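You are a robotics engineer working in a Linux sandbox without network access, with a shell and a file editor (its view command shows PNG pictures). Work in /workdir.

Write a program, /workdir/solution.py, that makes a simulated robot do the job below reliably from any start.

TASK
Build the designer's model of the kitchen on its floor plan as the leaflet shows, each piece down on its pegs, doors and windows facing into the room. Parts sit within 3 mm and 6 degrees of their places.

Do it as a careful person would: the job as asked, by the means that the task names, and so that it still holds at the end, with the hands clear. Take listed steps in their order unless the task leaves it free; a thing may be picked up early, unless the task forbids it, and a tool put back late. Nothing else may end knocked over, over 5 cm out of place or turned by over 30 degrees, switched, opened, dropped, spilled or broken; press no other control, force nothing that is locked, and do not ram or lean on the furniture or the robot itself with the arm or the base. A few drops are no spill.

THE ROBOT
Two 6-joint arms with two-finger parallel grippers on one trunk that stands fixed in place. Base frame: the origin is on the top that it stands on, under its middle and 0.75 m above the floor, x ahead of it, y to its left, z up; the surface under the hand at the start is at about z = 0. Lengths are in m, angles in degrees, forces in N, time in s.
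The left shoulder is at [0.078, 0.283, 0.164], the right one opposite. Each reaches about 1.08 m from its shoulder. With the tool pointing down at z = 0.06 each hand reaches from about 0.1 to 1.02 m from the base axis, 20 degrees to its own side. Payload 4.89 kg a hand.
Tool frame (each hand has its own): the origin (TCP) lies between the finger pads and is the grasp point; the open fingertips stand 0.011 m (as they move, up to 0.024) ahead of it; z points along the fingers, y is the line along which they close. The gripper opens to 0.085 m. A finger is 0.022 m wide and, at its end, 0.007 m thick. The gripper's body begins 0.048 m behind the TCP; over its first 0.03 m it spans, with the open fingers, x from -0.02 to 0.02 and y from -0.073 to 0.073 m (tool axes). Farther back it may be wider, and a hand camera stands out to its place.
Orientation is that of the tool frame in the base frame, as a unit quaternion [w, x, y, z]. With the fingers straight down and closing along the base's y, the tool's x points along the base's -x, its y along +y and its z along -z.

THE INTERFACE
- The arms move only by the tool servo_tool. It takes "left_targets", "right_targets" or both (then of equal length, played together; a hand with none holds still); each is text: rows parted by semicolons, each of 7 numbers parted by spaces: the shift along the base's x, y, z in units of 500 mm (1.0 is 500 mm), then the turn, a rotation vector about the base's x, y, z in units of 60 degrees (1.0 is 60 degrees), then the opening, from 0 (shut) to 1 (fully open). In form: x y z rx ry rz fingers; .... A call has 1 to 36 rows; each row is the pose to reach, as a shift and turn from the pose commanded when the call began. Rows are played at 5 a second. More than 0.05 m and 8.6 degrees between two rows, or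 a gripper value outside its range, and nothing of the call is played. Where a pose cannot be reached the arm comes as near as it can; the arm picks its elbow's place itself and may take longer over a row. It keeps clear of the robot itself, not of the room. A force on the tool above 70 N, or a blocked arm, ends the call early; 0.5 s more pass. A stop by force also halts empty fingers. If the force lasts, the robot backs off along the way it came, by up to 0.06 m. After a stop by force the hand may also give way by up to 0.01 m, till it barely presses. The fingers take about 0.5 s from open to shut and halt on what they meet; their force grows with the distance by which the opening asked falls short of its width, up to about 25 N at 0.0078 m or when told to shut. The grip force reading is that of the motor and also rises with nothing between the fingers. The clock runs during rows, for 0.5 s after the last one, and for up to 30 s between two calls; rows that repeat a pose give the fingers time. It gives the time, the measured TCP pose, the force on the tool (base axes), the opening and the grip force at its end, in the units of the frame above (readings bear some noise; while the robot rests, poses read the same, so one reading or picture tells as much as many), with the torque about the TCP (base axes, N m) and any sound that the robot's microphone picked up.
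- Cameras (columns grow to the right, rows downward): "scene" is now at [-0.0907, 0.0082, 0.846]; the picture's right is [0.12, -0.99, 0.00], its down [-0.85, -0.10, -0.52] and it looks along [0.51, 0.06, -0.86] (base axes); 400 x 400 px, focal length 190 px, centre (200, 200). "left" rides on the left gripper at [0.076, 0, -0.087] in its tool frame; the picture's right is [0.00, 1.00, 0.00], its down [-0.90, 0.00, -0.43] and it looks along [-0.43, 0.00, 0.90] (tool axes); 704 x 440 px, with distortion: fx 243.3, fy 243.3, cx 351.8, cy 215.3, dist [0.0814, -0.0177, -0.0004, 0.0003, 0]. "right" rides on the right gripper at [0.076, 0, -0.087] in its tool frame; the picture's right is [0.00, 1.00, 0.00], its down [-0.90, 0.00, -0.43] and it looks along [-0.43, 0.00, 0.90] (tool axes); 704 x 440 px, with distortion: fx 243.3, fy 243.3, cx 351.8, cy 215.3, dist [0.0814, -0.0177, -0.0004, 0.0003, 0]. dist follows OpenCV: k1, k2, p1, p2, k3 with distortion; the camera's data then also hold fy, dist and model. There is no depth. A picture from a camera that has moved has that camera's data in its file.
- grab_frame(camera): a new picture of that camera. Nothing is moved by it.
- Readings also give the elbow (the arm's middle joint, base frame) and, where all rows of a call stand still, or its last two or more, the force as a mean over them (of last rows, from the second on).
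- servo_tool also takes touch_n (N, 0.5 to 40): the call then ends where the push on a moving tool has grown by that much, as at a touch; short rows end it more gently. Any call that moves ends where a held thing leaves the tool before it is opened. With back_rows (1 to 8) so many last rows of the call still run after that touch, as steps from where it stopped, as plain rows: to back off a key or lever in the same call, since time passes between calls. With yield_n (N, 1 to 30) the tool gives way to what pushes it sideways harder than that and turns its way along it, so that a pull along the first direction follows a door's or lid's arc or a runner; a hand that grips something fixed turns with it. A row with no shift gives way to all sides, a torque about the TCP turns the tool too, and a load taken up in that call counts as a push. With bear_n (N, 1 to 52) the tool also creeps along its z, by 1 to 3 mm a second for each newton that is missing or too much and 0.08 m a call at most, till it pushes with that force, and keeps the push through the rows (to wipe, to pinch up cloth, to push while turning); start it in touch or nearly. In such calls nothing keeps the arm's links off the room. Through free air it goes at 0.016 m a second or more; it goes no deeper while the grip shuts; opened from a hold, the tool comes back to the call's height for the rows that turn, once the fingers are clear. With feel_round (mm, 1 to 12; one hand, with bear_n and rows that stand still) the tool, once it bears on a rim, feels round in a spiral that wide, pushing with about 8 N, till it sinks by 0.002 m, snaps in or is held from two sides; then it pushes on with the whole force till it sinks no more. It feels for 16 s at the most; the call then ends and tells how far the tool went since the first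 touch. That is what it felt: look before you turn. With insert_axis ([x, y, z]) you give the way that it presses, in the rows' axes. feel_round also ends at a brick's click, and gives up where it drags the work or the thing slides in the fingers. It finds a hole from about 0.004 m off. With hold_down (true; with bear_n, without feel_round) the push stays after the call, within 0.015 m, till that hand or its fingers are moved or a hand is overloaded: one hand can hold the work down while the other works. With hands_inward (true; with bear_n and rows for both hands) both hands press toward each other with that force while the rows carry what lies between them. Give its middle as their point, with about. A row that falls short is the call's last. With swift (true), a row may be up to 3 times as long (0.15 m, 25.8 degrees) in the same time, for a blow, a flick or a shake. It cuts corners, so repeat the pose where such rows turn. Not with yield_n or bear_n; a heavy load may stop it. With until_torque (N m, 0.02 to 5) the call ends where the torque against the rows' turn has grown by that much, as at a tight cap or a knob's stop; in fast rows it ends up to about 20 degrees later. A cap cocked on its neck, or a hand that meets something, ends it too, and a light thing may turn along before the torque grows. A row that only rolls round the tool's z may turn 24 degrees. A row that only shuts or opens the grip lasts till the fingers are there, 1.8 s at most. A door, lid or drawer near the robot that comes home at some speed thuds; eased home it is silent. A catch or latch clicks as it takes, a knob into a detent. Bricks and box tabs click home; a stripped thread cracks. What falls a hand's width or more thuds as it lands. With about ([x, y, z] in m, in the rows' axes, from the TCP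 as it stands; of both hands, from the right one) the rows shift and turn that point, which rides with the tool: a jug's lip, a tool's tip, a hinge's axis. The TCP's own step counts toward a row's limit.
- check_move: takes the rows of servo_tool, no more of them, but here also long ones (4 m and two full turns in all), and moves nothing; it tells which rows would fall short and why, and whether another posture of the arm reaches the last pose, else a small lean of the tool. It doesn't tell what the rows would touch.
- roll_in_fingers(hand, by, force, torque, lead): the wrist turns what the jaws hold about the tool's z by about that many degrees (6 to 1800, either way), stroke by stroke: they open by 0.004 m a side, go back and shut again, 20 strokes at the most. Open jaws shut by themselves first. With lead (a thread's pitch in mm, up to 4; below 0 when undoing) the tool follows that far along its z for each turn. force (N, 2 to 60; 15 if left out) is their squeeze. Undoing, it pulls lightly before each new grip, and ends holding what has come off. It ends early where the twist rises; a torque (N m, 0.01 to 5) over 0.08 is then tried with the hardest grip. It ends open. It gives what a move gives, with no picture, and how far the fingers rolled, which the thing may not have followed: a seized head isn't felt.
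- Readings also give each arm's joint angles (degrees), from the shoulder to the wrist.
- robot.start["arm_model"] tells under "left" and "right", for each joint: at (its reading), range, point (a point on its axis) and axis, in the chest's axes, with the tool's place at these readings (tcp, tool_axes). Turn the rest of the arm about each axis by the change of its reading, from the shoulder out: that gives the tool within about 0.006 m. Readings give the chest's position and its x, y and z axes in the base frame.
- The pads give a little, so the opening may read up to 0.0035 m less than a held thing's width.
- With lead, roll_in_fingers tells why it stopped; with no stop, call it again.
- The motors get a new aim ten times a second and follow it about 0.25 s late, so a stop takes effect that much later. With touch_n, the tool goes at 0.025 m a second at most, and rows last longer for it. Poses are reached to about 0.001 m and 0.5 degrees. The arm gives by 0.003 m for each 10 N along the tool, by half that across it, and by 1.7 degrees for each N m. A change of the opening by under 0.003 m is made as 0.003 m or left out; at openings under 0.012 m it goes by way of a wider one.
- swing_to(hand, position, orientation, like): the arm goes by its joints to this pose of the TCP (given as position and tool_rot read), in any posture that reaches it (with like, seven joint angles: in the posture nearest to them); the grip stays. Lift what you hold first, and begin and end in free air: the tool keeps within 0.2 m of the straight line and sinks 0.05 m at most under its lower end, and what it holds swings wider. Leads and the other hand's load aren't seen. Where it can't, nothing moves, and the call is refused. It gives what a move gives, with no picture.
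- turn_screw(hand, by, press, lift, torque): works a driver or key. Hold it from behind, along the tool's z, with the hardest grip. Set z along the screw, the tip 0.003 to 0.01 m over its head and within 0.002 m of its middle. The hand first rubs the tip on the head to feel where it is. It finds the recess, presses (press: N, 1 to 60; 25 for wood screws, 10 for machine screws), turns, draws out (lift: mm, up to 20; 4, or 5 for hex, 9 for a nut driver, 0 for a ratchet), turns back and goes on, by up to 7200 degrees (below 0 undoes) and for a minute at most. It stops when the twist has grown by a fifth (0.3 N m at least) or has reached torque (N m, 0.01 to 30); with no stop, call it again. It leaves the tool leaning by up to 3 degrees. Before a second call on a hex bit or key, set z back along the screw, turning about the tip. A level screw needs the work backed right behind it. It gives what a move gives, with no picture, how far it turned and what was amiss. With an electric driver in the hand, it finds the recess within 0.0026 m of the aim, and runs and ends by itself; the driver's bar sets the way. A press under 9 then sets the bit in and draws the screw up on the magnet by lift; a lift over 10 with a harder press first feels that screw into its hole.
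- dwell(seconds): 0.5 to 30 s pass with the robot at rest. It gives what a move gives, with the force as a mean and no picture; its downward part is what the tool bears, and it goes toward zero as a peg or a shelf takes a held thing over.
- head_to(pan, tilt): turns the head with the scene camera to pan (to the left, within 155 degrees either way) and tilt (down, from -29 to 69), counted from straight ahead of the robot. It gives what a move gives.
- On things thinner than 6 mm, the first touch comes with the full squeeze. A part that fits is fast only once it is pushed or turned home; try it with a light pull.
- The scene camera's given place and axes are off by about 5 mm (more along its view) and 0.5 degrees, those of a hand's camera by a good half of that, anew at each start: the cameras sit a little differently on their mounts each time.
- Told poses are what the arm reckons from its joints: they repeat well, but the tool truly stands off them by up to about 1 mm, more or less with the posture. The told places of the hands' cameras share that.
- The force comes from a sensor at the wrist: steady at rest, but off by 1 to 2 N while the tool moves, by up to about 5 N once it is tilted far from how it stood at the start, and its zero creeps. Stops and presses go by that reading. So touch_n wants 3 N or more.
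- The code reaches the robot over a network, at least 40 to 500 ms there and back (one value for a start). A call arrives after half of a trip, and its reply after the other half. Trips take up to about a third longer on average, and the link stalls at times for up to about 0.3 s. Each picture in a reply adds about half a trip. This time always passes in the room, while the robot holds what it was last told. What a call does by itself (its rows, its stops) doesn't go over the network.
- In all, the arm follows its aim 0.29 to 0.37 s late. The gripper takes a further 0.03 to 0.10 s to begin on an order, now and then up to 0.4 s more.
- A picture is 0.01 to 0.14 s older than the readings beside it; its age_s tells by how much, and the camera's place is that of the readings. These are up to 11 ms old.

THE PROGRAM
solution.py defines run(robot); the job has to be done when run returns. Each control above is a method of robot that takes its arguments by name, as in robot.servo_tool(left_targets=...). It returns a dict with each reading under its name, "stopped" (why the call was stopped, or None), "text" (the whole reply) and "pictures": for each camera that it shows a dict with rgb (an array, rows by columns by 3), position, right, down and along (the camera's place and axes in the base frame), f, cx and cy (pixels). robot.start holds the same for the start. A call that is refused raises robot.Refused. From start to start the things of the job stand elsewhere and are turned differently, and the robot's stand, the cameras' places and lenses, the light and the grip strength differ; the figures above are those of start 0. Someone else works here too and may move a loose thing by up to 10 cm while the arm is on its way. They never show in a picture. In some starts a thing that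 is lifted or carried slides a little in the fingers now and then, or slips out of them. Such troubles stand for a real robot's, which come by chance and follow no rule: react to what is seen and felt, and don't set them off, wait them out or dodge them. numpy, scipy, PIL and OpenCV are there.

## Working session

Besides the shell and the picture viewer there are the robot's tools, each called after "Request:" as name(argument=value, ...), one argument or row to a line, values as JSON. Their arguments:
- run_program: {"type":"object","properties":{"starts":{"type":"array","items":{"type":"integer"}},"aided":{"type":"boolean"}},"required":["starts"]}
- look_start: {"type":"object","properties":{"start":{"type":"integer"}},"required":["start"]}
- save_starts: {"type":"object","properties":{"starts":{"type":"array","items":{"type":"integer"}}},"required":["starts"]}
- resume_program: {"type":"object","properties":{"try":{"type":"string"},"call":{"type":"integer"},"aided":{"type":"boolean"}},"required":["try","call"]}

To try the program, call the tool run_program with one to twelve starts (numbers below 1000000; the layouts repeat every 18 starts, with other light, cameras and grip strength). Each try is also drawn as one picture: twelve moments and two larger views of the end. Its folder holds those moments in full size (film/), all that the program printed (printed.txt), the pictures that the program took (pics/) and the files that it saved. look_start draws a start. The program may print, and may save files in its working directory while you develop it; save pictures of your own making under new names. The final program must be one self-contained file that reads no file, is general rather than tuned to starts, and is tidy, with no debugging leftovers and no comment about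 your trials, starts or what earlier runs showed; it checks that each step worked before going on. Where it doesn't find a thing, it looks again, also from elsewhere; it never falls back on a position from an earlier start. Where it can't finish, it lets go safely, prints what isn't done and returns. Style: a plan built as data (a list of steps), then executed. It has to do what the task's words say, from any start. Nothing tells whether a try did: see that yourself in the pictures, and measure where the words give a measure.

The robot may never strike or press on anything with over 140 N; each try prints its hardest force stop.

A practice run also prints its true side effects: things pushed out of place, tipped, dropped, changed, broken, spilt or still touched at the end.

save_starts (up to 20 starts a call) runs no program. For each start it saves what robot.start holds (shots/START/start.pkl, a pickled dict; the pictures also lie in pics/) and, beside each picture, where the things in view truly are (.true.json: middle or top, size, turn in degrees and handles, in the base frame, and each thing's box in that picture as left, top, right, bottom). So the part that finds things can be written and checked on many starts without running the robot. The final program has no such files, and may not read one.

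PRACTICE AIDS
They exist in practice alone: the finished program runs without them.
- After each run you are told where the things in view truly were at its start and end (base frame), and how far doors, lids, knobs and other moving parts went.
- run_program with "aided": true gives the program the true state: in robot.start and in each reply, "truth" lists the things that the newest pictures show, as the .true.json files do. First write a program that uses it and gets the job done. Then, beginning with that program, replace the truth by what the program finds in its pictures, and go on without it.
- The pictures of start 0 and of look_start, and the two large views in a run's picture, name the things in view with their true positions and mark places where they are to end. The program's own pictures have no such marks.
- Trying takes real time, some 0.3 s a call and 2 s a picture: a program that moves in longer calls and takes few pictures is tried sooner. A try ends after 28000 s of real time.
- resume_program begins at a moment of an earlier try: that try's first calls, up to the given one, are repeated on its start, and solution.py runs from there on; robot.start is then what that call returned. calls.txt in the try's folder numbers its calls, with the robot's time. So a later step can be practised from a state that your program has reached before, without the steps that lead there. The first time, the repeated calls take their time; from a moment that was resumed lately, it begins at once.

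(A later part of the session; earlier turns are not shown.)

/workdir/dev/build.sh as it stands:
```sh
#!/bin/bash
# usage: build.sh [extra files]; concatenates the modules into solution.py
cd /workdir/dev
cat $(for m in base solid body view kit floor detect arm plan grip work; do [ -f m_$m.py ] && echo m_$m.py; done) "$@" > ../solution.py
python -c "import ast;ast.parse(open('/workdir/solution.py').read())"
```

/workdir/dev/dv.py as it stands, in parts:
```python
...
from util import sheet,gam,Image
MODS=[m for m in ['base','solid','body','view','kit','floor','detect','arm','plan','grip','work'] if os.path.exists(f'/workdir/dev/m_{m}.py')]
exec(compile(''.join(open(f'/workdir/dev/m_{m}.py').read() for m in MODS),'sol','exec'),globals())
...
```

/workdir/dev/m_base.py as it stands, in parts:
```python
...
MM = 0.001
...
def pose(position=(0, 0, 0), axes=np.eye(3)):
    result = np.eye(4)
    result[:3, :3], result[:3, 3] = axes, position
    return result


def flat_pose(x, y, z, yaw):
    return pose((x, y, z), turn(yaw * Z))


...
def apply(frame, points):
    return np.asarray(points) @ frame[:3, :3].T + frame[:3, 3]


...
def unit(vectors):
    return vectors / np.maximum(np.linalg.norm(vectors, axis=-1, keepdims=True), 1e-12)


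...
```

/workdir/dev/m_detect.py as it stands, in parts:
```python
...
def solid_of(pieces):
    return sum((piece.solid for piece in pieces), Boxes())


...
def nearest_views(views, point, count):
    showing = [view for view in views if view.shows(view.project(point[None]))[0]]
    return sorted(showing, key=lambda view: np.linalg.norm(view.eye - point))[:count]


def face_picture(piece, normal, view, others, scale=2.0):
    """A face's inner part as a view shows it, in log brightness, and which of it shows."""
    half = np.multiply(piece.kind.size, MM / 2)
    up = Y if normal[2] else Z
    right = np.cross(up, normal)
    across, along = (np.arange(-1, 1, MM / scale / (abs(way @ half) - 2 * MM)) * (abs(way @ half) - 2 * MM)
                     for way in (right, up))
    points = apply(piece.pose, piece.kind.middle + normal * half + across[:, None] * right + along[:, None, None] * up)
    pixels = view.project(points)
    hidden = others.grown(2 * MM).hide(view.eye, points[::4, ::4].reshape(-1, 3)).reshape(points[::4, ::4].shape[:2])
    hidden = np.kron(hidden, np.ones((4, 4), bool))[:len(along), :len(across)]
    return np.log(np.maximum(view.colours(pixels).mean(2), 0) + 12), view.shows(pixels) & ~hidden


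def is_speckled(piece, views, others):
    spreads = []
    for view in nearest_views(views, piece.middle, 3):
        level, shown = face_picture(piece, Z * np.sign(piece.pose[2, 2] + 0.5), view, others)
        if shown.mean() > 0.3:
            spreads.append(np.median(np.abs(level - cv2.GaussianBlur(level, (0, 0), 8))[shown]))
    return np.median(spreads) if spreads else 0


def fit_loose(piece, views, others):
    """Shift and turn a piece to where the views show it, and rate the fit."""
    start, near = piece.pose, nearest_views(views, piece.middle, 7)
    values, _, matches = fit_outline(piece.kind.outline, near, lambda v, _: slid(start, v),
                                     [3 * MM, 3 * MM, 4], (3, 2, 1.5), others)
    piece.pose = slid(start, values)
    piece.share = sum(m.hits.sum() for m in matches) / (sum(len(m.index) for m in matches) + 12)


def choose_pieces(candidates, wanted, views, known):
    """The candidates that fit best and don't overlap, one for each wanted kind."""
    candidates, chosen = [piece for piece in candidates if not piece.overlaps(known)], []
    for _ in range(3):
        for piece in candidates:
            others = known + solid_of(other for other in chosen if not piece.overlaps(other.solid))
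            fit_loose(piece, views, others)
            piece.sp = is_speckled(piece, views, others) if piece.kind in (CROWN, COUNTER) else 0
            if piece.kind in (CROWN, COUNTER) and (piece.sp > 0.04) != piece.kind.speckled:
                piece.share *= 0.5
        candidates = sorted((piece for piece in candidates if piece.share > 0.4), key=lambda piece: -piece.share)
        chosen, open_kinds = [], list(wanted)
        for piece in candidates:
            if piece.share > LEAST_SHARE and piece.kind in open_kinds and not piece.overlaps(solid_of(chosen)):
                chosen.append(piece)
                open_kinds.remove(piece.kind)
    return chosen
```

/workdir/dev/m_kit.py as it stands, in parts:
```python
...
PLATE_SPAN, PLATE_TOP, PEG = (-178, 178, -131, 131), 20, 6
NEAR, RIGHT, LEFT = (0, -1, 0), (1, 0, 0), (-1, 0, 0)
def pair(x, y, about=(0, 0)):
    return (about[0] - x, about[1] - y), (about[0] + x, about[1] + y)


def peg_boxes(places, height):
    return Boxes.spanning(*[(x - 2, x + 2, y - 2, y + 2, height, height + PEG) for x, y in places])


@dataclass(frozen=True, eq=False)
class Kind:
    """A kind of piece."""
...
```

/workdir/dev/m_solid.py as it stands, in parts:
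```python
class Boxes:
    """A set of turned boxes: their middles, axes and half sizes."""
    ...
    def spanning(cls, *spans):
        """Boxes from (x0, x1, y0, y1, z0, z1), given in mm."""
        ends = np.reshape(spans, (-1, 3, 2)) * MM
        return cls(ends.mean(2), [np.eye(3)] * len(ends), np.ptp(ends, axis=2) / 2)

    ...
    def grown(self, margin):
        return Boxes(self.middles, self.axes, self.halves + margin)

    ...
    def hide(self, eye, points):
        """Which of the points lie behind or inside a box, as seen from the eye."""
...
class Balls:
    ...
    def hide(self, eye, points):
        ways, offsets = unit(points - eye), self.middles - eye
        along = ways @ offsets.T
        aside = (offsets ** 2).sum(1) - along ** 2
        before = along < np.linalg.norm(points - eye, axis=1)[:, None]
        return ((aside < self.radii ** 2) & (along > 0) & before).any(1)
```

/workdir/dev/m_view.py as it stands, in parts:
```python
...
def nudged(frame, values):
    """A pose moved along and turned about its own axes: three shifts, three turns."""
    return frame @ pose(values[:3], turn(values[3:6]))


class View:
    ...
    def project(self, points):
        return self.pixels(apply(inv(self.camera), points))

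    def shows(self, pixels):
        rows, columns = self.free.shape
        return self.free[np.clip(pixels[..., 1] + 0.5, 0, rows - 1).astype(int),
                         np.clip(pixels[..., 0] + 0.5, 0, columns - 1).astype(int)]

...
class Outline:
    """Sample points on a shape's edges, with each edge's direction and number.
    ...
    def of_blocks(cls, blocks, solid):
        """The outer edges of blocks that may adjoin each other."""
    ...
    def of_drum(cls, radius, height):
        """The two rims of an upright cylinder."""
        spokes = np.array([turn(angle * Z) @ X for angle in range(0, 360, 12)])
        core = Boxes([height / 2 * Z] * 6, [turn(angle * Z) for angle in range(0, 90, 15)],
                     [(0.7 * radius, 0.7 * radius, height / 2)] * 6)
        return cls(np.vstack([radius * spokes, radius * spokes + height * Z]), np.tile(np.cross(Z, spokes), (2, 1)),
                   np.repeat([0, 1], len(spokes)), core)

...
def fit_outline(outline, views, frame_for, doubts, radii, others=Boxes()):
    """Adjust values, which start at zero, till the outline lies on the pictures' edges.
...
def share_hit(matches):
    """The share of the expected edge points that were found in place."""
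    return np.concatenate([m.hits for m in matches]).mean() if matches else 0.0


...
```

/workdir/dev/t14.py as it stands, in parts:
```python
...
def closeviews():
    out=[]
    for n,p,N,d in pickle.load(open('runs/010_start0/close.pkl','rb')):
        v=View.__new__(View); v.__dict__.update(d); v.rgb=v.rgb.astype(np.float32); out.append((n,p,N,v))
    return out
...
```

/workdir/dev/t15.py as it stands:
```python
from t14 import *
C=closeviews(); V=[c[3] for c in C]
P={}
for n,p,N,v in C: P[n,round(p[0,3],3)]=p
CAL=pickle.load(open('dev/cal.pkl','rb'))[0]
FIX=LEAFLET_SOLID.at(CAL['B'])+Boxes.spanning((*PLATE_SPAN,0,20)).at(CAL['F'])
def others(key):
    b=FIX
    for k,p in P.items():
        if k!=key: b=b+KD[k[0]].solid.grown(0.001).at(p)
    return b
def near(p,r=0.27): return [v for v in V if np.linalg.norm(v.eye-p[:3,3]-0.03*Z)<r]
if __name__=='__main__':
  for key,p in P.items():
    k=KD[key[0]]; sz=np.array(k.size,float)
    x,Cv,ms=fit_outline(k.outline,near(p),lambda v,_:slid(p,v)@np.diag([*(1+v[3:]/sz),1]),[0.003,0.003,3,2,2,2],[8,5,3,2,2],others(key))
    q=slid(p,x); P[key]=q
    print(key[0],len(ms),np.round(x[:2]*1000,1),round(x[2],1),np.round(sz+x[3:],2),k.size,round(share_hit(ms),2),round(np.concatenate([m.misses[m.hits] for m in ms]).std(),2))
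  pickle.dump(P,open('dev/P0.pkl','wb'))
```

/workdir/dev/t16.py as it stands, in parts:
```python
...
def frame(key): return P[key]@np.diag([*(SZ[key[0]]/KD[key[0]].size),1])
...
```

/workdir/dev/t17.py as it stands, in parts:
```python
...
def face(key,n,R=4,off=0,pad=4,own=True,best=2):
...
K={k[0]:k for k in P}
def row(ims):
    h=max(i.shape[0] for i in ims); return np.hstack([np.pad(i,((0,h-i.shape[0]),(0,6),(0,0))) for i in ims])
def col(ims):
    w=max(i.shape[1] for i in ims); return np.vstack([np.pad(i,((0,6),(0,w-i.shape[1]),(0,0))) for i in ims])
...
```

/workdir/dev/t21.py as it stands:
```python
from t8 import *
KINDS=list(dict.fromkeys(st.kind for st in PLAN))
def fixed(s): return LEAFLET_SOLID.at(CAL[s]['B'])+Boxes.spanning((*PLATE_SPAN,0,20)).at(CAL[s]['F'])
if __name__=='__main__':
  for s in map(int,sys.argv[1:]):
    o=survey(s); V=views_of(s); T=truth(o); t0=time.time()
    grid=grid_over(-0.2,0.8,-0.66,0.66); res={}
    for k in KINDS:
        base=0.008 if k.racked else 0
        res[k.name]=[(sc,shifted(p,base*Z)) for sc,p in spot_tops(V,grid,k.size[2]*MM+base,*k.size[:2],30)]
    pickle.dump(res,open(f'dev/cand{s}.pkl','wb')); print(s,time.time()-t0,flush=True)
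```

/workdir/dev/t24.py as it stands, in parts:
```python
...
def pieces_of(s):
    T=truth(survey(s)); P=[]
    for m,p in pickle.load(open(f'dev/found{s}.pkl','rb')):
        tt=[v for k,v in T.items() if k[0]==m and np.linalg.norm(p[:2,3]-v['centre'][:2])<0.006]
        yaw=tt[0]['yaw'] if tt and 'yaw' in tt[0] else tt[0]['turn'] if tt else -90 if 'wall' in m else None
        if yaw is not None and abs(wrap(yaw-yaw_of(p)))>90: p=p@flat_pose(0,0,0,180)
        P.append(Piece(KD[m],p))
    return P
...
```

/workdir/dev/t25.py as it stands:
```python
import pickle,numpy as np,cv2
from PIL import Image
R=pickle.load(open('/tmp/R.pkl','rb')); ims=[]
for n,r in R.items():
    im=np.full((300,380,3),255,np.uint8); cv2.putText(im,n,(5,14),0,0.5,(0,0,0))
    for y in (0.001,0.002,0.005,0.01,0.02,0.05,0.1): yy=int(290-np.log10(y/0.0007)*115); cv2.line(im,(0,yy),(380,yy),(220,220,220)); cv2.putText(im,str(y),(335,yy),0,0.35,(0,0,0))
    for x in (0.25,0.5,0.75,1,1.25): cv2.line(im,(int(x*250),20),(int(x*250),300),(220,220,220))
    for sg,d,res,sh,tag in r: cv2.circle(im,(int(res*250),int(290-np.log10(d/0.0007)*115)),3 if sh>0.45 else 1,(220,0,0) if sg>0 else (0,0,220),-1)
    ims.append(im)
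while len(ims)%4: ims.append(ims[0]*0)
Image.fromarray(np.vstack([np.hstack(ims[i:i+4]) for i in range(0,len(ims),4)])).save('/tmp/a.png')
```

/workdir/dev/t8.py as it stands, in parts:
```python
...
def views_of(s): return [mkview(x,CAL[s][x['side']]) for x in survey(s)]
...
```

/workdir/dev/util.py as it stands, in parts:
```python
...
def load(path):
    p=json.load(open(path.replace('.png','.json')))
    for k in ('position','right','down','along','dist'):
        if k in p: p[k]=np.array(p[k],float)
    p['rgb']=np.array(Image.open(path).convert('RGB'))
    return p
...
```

View /tmp/a.png

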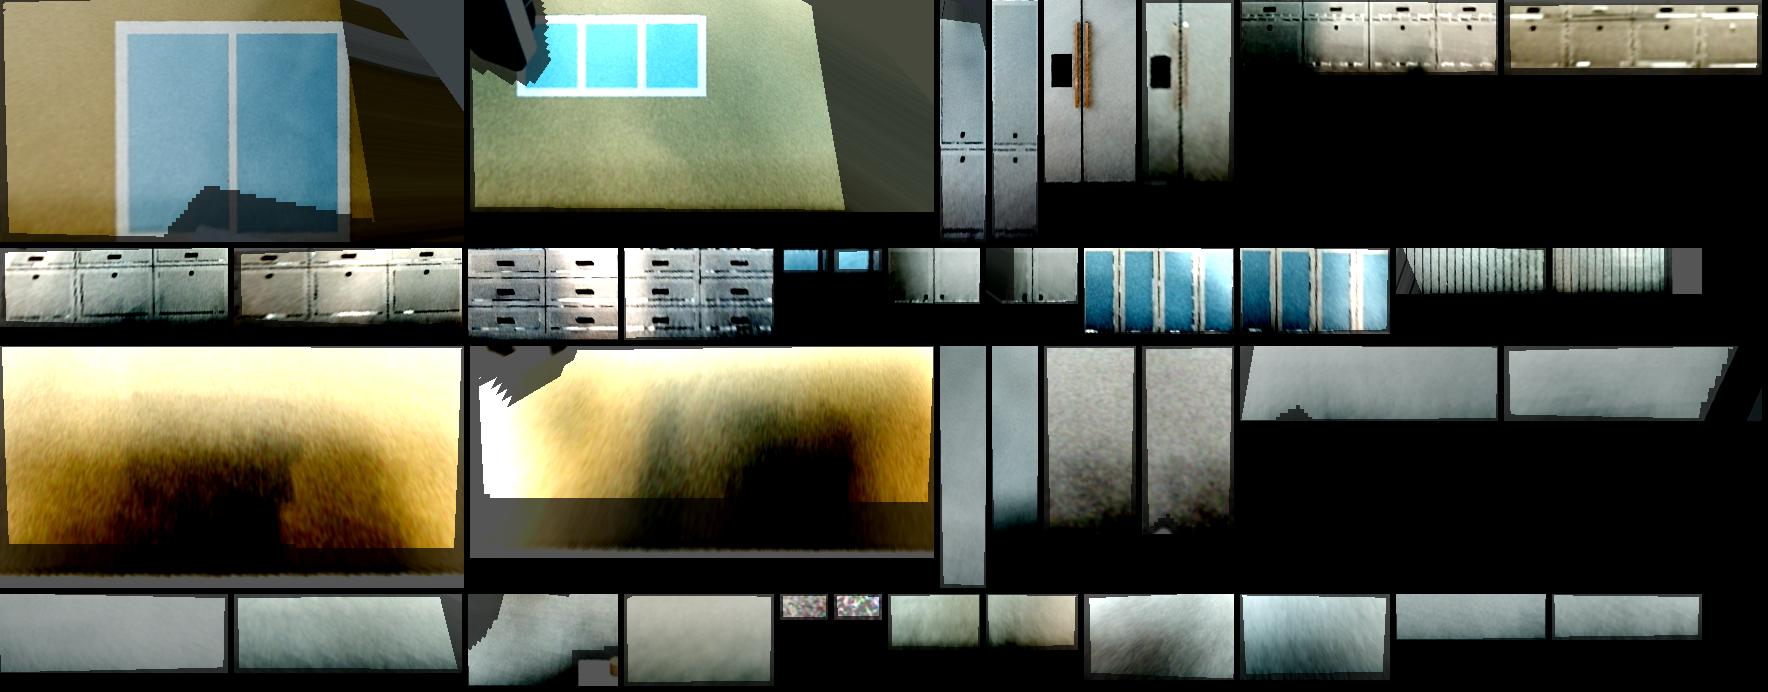

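```bash
cd /workdir && cat > dev/t27.py <<'E'
import pickle,numpy as np,cv2,collections,sys
from scipy import ndimage
R=collections.defaultdict(list)
for n,sg,L,sh,res,tag in pickle.load(open('dev/faces.pkl','rb')):
    g=(np.exp(L.astype(np.float32))-12).mean(2)
    g=cv2.GaussianBlur(g,(0,0),1.0)
    l=np.log(g+40)
    u=np.clip((l-np.median(l[sh]))*200+128,0,255).astype(np.uint8)
    r=np.abs(u.astype(float)-cv2.medianBlur(u,19))/200
    sh=ndimage.binary_erosion(sh,np.ones((3,3)))
    if sh.mean()<0.2: continue
    x=np.sort(r[sh])[::-1]; k=max(int(len(x)*0.015),12)
    R[n].append((sg,max(x[k//3:k].mean(),0.003)/4,res,sh.mean(),tag))
pickle.dump(dict(R),open('/tmp/R.pkl','wb'))
for n,r in R.items():
    print(n,'back max',sorted([(round(a[1]*4,3),round(a[2],2),round(a[3],2),a[4]) for a in r if a[0]<0])[::-1][:2],'front min',sorted([(round(a[1]*4,3),round(a[2],2),round(a[3],2),a[4]) for a in r if a[0]>0 and a[3]>0.45])[:2])
E
python dev/t27.py | sed 's/np.float64//g'; python dev/t25.py
```

```text
patio door wall back max [((0.031), 0.55, (0.79), -1), ((0.028), 0.49, (0.45), -1)] front min [((0.024), 0.16, (0.55), 4), ((0.026), 0.21, (0.71), 14)]
window wall back max [((0.05), 0.24, (0.76), 2), ((0.043), 0.14, (0.59), 2)] front min [((0.14), 0.3, (0.81), -1), ((0.161), 0.99, (0.68), -1)]
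pantry back max [((0.056), 0.4, (0.51), 17), ((0.052), 0.61, (0.48), 17)] front min [((0.053), 0.37, (0.46), 14), ((0.059), 0.36, (0.45), 14)]
fridge back max [((0.053), 0.31, (0.6), 12), ((0.042), 0.33, (0.63), 15)] front min [((0.134), 0.27, (0.54), 5), ((0.165), 0.27, (0.54), 17)]
sink unit back max [((0.018), 1.05, (0.88), -1), ((0.016), 0.73, (0.69), -1)] front min [((0.082), 0.25, (0.47), 14), ((0.092), 0.25, (0.47), 14)]
drawer chest back max [((0.039), 0.18, (0.3), 8), ((0.036), 0.37, (0.54), 12)] front min [((0.106), 0.3, (0.57), 14), ((0.303), 0.23, (0.45), 8)]
microwave back max [((0.084), 0.43, (0.22), 5), ((0.082), 0.51, (0.36), 12)] front min [((0.34), 0.62, (0.48), -1), ((0.436), 0.7, (0.57), -1)]
fridge cupboard back max [((0.046), 0.34, (0.42), 15), ((0.044), 0.73, (0.79), -1)] front min [((0.066), 0.39, (0.5), 3), ((0.069), 0.35, (0.45), 7)]
china cupboard back max [((0.051), 0.22, (0.39), 11), ((0.048), 0.23, (0.32), 11)] front min [((0.059), 0.27, (0.51), 12), ((0.067), 0.34, (0.61), 14)]
island base back max [((0.033), 0.47, (0.74), 2), ((0.021), 0.67, (0.8), 2)] front min [((0.304), 0.63, (0.82), -1), ((0.333), 0.83, (0.88), -1)]
beadboard niche back max [((0.044), 0.33, (0.39), 9), ((0.043), 0.28, (0.28), 9)] front min [((0.067), 1.03, (0.66), -1), ((0.092), 0.94, (0.58), -1)]
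```

View /tmp/a.png

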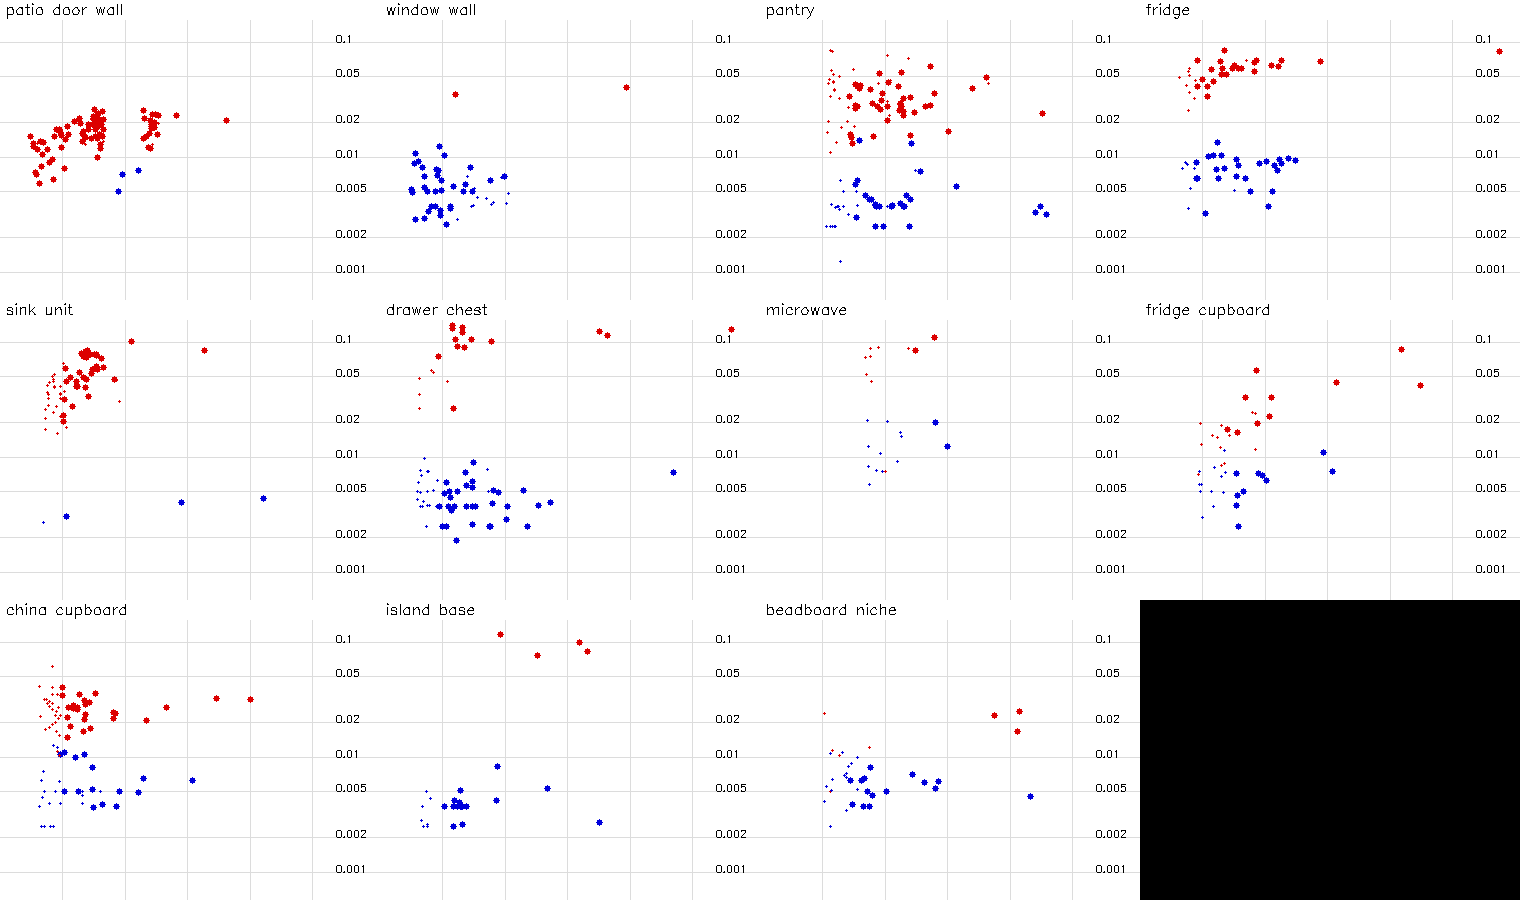

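```bash
cd /workdir && cat > dev/t28.py <<'E'
from t17 import *
def F(name,R,key=None):
    key=key or K[name]; k=KD[name]; n=np.array(k.front,float)
    if 'wall' in name: n=-n
    im=face(key,n,R,0.3,pad=1,best=1)
    h,w=im.shape[:2]; H=k.size[2]
    im=np.ascontiguousarray(np.pad(im,((14,0),(24,0),(0,0))))
    st=20 if R<4 else 10
    for a in range(-120,121,st):
        x=int(w/2+a*R)
        if 0<=x<w: cv2.putText(im,str(a),(x+16,10),0,0.33,(255,255,0)); cv2.line(im,(x+24,14),(x+24,h+14),(255,0,0)) if a%(2*st)==0 and a and 0 else cv2.line(im,(x+24,14),(x+24,22),(0,255,0))
    for z in range(0,H+1,st):
        y=int(h/2-(z-H/2)*R)+14; cv2.putText(im,str(z),(0,y+4),0,0.33,(255,255,0)); cv2.line(im,(24,y),(34,y),(0,255,0))
    return im
r1=row([F('pantry',5),F('fridge',6),col([F('drawer chest',6),F('beadboard niche',6)]),col([F('china cupboard',6),row([F('fridge cupboard',6),F('microwave',6)])])])
r2=row([F('island base',6),F('sink unit',6)])
r3=row([F('patio door wall',3),F('window wall',3)])
Image.fromarray(col([r1,r2,r3])).save('/tmp/a.png')
E
python dev/t28.py 2>&1 | tail -3
```

```text
(no output)
```

View /tmp/a.png

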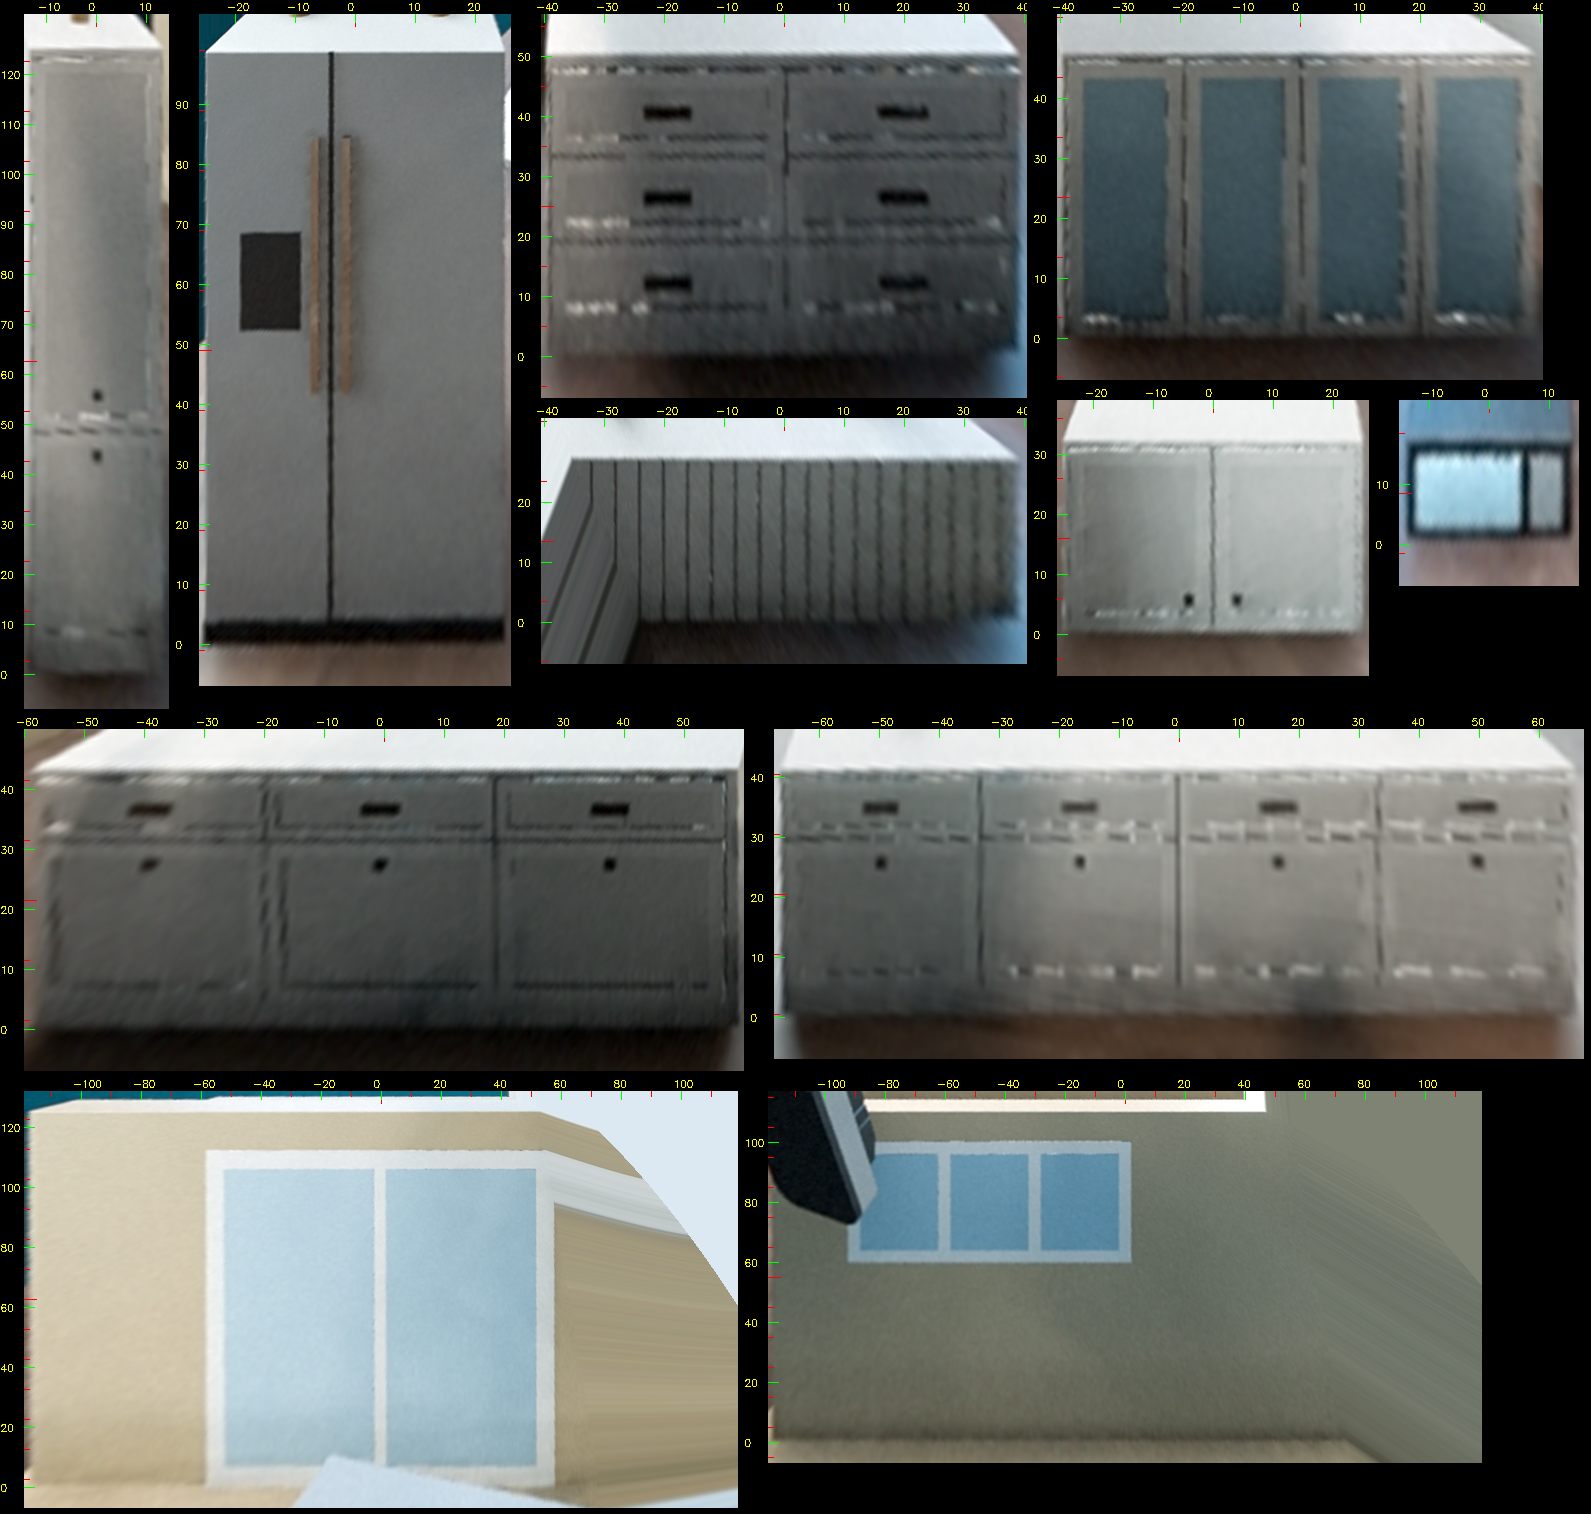

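```bash
cd /workdir && python - <<'E'
p='dev/m_kit.py'; s=open(p).read()
a=s.index("@dataclass(frozen=True, eq=False)\nclass Kind"); b=s.index("@dataclass(frozen=True, eq=False)\nclass Step")
s=s[:a]+'''def spots(columns, rows, width, height):
    """Marks of one size on a face, as seen from outside: to the right of its middle line, and up."""
    return tuple((x, y, width, height) for x in columns for y in rows)


@dataclass(frozen=True, eq=False)
class Kind:
    """A kind of piece."""
    name: str
    size: tuple
    holes: tuple
    pegs: tuple = ()
    front: tuple = None      # the side with doors or windows
    marks: tuple = ()        # the dark knobs, seams and panes on that side
    parts: tuple = ()        # its blocks, if it is more than one plain block
    fittings: tuple = ()     # what else stands out from it
    lopsided: bool = False   # it has no front, but its pegs or blocks tell one end from the other
    speckled: bool = False
    round: bool = False
    racked: bool = False     # it comes standing on a peg strip

    @functools.cached_property
    def half(self):
        return np.multiply(self.size, MM / 2)

    @functools.cached_property
    def middle(self):
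        return self.half * Z

    @functools.cached_property
    def hole_points(self):
        return np.array([(x, y, 0) for x, y in self.holes]) * MM

    @functools.cached_property
    def blocks(self):
        x, y, z = self.size
        return Boxes.spanning(*(self.parts or [(-x / 2, x / 2, -y / 2, y / 2, 0, z)]))

    @functools.cached_property
    def solid(self):
        return self.blocks + peg_boxes(self.pegs, self.size[2]) + Boxes.spanning(*self.fittings)

    @functools.cached_property
    def outline(self):
        if self.round:
            return Outline.of_drum(self.half[0], (self.size[2] - 1) * MM)
        return Outline.of_blocks(self.blocks, self.solid)

    @property
    def free_turns(self):
        """The turns about its upright axis that leave it the same."""
        return range(0, 360, 30) if self.round else (0,) if self.front or self.lopsided else (0, 180)


CHEST = Kind("drawer chest", (79, 33, 50), pair(25, 0), pair(25, 0, (0, 7.5)), NEAR,
             spots((-19.7, 19.7), (12, 26.3, 40.6), 8, 2))
FRIDGE = Kind("fridge", (50, 42, 98), pair(14, 0), pair(14, 0), NEAR, ((-14, 60.5, 10, 16), (-4, 51, 1, 94)))
NICHE = Kind("beadboard niche", (79, 18, 27), pair(25, 0), pair(25, 0), NEAR,
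             spots(range(-36, 37, 4), (13.5,), 0.5, 27))
CUPBOARD = Kind("fridge cupboard", (50, 42, 32), pair(14, 0), (), NEAR, spots((-4, 4), (5.7,), 2, 2) + ((0, 16, 0.3, 30),))
PANTRY = Kind("pantry", (27, 33, 125), pair(0, 8), ((0, 0),), NEAR, spots((0,), (43.5, 55.5), 2, 2))
CHINA = Kind("china cupboard", (79, 22, 47), pair(25, 0, (0, 2)), (), NEAR,
             spots((-29.6, -9.9, 9.9, 29.6), (23.5,), 13.5, 40))
CROWN = Kind("crown molding", (136, 33, 12), pair(54.5, 0))
KNEE_WALL = Kind("knee wall", (106, 20, 58), pair(35, 0), pair(35, 0))
ISLAND_BASE = Kind("island base", (48, 118, 43), pair(0, 40), pair(0, 40), RIGHT,
                   spots((-38.7, 0, 38.7), (36.6,), 6.5, 2) + spots((-38.7, 0, 38.7), (27.5,), 2, 2))
SINK_UNIT = Kind("sink unit", (32, 133, 41), pair(0, 45), pair(0, 45), RIGHT,
                 spots((-49.8, -16.6, 16.6, 49.8), (34.8,), 6, 2) + spots((-49.8, -16.6, 16.6, 49.8), (25.7,), 2, 2))
BALUSTRADE = Kind("balustrade", (106, 12, 52), pair(35, 0), lopsided=True,
                  parts=((-39, 53, -6, 6, 43, 51.5), (-53, 53, -7, 7, 0, 9.5), (-53, -39, -7, 7, 9.5, 58)),
                  fittings=((-39, 52, -2, 2, 9.5, 43),))
ISLAND_TOP = Kind("island top", (55, 126, 10), pair(0, 40))
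COUNTER = Kind("sink counter", (34, 135, 10), pair(0, 45), pair(0, 7, (-2, 48)), lopsided=True, speckled=True,
               fittings=((-15, -1, -2, 2, 10, 24),))
BIN = Kind("pedal bin", (16, 16, 23), ((0, 0),), round=True)
MICROWAVE = Kind("microwave", (20, 28, 17), pair(0, 7), (), RIGHT,
                 spots((-13.2, 6, 13.2), (8.5,), 1.6, 17) + spots((0,), (1, 16), 28, 2))
ARCH = Kind("arch", (116, 12, 140), pair(48, 0), racked=True,
            parts=((-58, 58, -6, 6, 113, 140), (-58, -38, -6, 6, 0, 113), (38, 58, -6, 6, 0, 113)),
            fittings=((-38, 38, -5.5, 5.5, 100, 113),))
HUTCH_WALL = Kind("hutch wall", (224, 12, 140), pair(85, 0), racked=True)
PATIO_WALL = Kind("patio door wall", (12, 236, 125), pair(0, 90), (), LEFT, spots((-27, 27), (56.5,), 50, 99), racked=True)
WINDOW_WALL = Kind("window wall", (12, 236, 110), pair(0, 90), (), RIGHT, spots((-75.5, -45.5, -15.5), (80,), 26, 32),
                   racked=True)


'''+s[b:]
open(p,'w').write(s)

p='dev/m_detect.py'; s=open(p).read()
a=s.index("def face_picture"); b=s.index("def fit_loose")
s=s[:a]+'''def is_speckled(piece, views, others):
    face, spreads = Face(piece.kind, Z * np.sign(piece.pose[2, 2] + 0.5)), []
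    for view in nearest_views(views, piece.middle, 3):
        colours, shown, _ = face.picture(piece.pose, view, others)
        if shown.mean() > 0.3:
            spreads.append(np.median(np.abs(band_passed(colours.mean(2), shown))[shown]))
    return np.median(spreads) if spreads else 0


'''+s[b:]
s=s.replace("piece.sp > 0.04","piece.sp > 0.018")
open(p,'w').write(s)
E
cat > dev/m_face.py <<'E'


# ----------------------------------------------------------------------------
# Telling a piece's sides apart by its doors, pegs and holes
# ----------------------------------------------------------------------------

FACE_CELL = 0.5 * MM
DARK, TAN = np.array([-1.0, 0, 0]), np.array([1.0, 0, -1])


def band_passed(image, shown):
    """What is left of a face's picture without its shading."""
    weight = shown.astype(np.float32)
    for _ in range(2):
        blurred, total = (cv2.GaussianBlur(layer.astype(np.float32), (0, 0), 6) for layer in (image * weight, weight))
        image = (image - blurred / np.maximum(total, 1e-3)) * weight
    return image


class Face:
    """One side of a kind of piece, with marks (x, y, width, height in mm about its middle) of a tint."""

    def __init__(self, kind, normal, marks=(), tint=DARK, lift=0.0):
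        self.normal, self.tint = np.asarray(normal, float), tint
        up = Y if self.normal[2] else Z
        right = np.cross(up, self.normal)
        xs, ys = (np.arange(MM - abs(way @ kind.half), abs(way @ kind.half) - MM, FACE_CELL) for way in (right, up))
        self.middle = kind.middle + self.normal * (kind.half + lift)
        self.points = self.middle + xs[:, None] * right + ys[:, None, None] * up
        self.inset = np.minimum(abs(right @ kind.half) - np.abs(xs), abs(up @ kind.half) - np.abs(ys)[:, None])
        self.pattern = np.zeros(self.inset.shape, np.float32)
        for x, y, width, height in np.multiply(marks, MM):
            cover_x, cover_y = (np.clip((size / 2 - np.abs(cells - at)) / FACE_CELL + 0.5, 0, min(1, size / FACE_CELL))
                                for cells, at, size in ((xs, x, width), (ys, y, height)))
            self.pattern = np.maximum(self.pattern, np.outer(cover_y, cover_x))

    def picture(self, frame, view, others):
        """The face as a view shows it, in log colours; which cells show; the cells to a pixel along each axis."""
        points = apply(frame, self.points)
        pixels = view.project(points)
        facing = unit(view.eye - points) @ frame[:3, :3] @ self.normal
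        coarse = points[::4, ::4]
        hidden = others.grown(2.5 * MM).hide(view.eye, coarse.reshape(-1, 3)).reshape(coarse.shape[:2])
        shown = view.shows(pixels) & (facing > 0.15) & ~np.kron(hidden, np.ones((4, 4), bool))[:len(points), :points.shape[1]]
        if not shown.any():
            return np.zeros(points.shape), shown, None
        steps = np.stack([np.median(np.gradient(pixels, axis=axis)[shown], axis=0) for axis in (0, 1)], axis=1)
        grain = np.linalg.norm(np.linalg.pinv(steps), axis=1)
        shown &= self.inset > FACE_CELL * 1.5 * grain.max()
        return np.log(np.maximum(view.colours(pixels), 0) + 20), shown, grain

    def compare(self, frame, view, others):
        """How like the marks the face looks in a view, and how well that view could show them, from 0 to 1."""
        colours, shown, grain = self.picture(frame, view, others)
        if shown.sum() < 100:
            return 0.0, 0.0, 0, 0
        blurred = ndimage.gaussian_filter(self.pattern, grain)
        seen = band_passed(ndimage.gaussian_filter(colours @ self.tint, 0.5 * grain), shown)
        expected = band_passed(blurred, shown)
        near = shown & ndimage.maximum_filter(np.abs(expected) > 0.3 * np.abs(expected).max(), 13)
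        expected = (expected * near).astype(np.float32)
        strength = np.linalg.norm(expected)
        if strength < 1e-3:
            return 0.0, 0.0, 0, 0
        agreement = cv2.matchTemplate(np.pad(seen, 3).astype(np.float32), expected, cv2.TM_CCORR).max()
        return agreement / strength / (np.linalg.norm(seen[near]) + 1e-6), strength / np.sqrt(grain.prod()), agreement / strength ** 2, near.sum() / grain.prod()


@functools.lru_cache(maxsize=None)
def marked_faces(kind):
    faces = [Face(kind, -Z, [(-x, y, 4.5, 4.5) for x, y in kind.holes])]
    if kind.pegs:
        faces.append(Face(kind, Z, [(x, y, 4, 4) for x, y in kind.pegs], TAN, PEG * MM / 2))
    if kind.front:
        faces.append(Face(kind, kind.front, [(x, y - kind.size[2] / 2, *size) for x, y, *size in kind.marks]))
    return faces
E
sed -i 's/floor detect arm/floor face detect arm/' dev/build.sh; sed -i "s/'floor','detect'/'floor','face','detect'/" dev/dv.py
cat > dev/t29.py <<'E'
from t24 import *
import collections; R=collections.defaultdict(list)
def go(P,V,fx,tag):
    for q in P:
        if q.kind.front is None and q.kind is not COUNTER: continue
        oth=fx+solid_of(o for o in P if o is not q)
        for v in nearest_views(V,q.middle,7):
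            st=q.pose; x,C,ms=fit_outline(q.kind.outline,[v],lambda x,_:nudged(st,x),[MM,MM,MM,.1,.1,.5],(2,1.5),oth)
            if share_hit(ms)<0.6: continue
            for sg in (1,-1):
                d=marked_faces(q.kind)[-1].compare(nudged(st,x)@flat_pose(0,0,0,90-90*sg),v,oth)
                if d[1]: R[q.kind.name].append((sg,*d,tag))
for s in range(18): go(pieces_of(s),views_of(s),fixed(s),s)
go(pieces_of(0),[c[3] for c in closeviews()],fixed(0),-1)
pickle.dump(dict(R),open('/tmp/R.pkl','wb'))
E
cat > dev/t25.py <<'E'
import pickle,numpy as np,cv2
from PIL import Image
R=pickle.load(open('/tmp/R.pkl','rb')); ims=[]
for n,r in R.items():
    im=np.full((280,380,3),255,np.uint8); cv2.putText(im,n,(5,14),0,0.5,(0,0,0))
    for y in (0,0.2,0.4,0.6,0.8): yy=int(240-y*220); cv2.line(im,(0,yy),(380,yy),(220,220,220)); cv2.putText(im,str(y),(355,yy),0,0.35,(0,0,0))
    X=lambda x:int(np.log10(x/0.03)*130)
    for x in (0.1,0.3,1,3,10): cv2.line(im,(X(x),20),(X(x),280),(220,220,220)); cv2.putText(im,str(x),(X(x),275),0,0.35,(0,0,0))
    for sg,c,st,amp,n,tag in r: cv2.circle(im,(X(st),int(240-c*220)),3 if n>150 else 1,(220,0,0) if sg>0 else (0,0,220),-1)
    ims.append(im)
while len(ims)%4: ims.append(ims[0]*0)
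Image.fromarray(np.vstack([np.hstack(ims[i:i+4]) for i in range(0,len(ims),4)])).save('/tmp/a.png')
E
time python dev/t29.py; python dev/t25.py
```

```text
real	1m39.717s
user	2m28.465s
sys	0m4.797s
```

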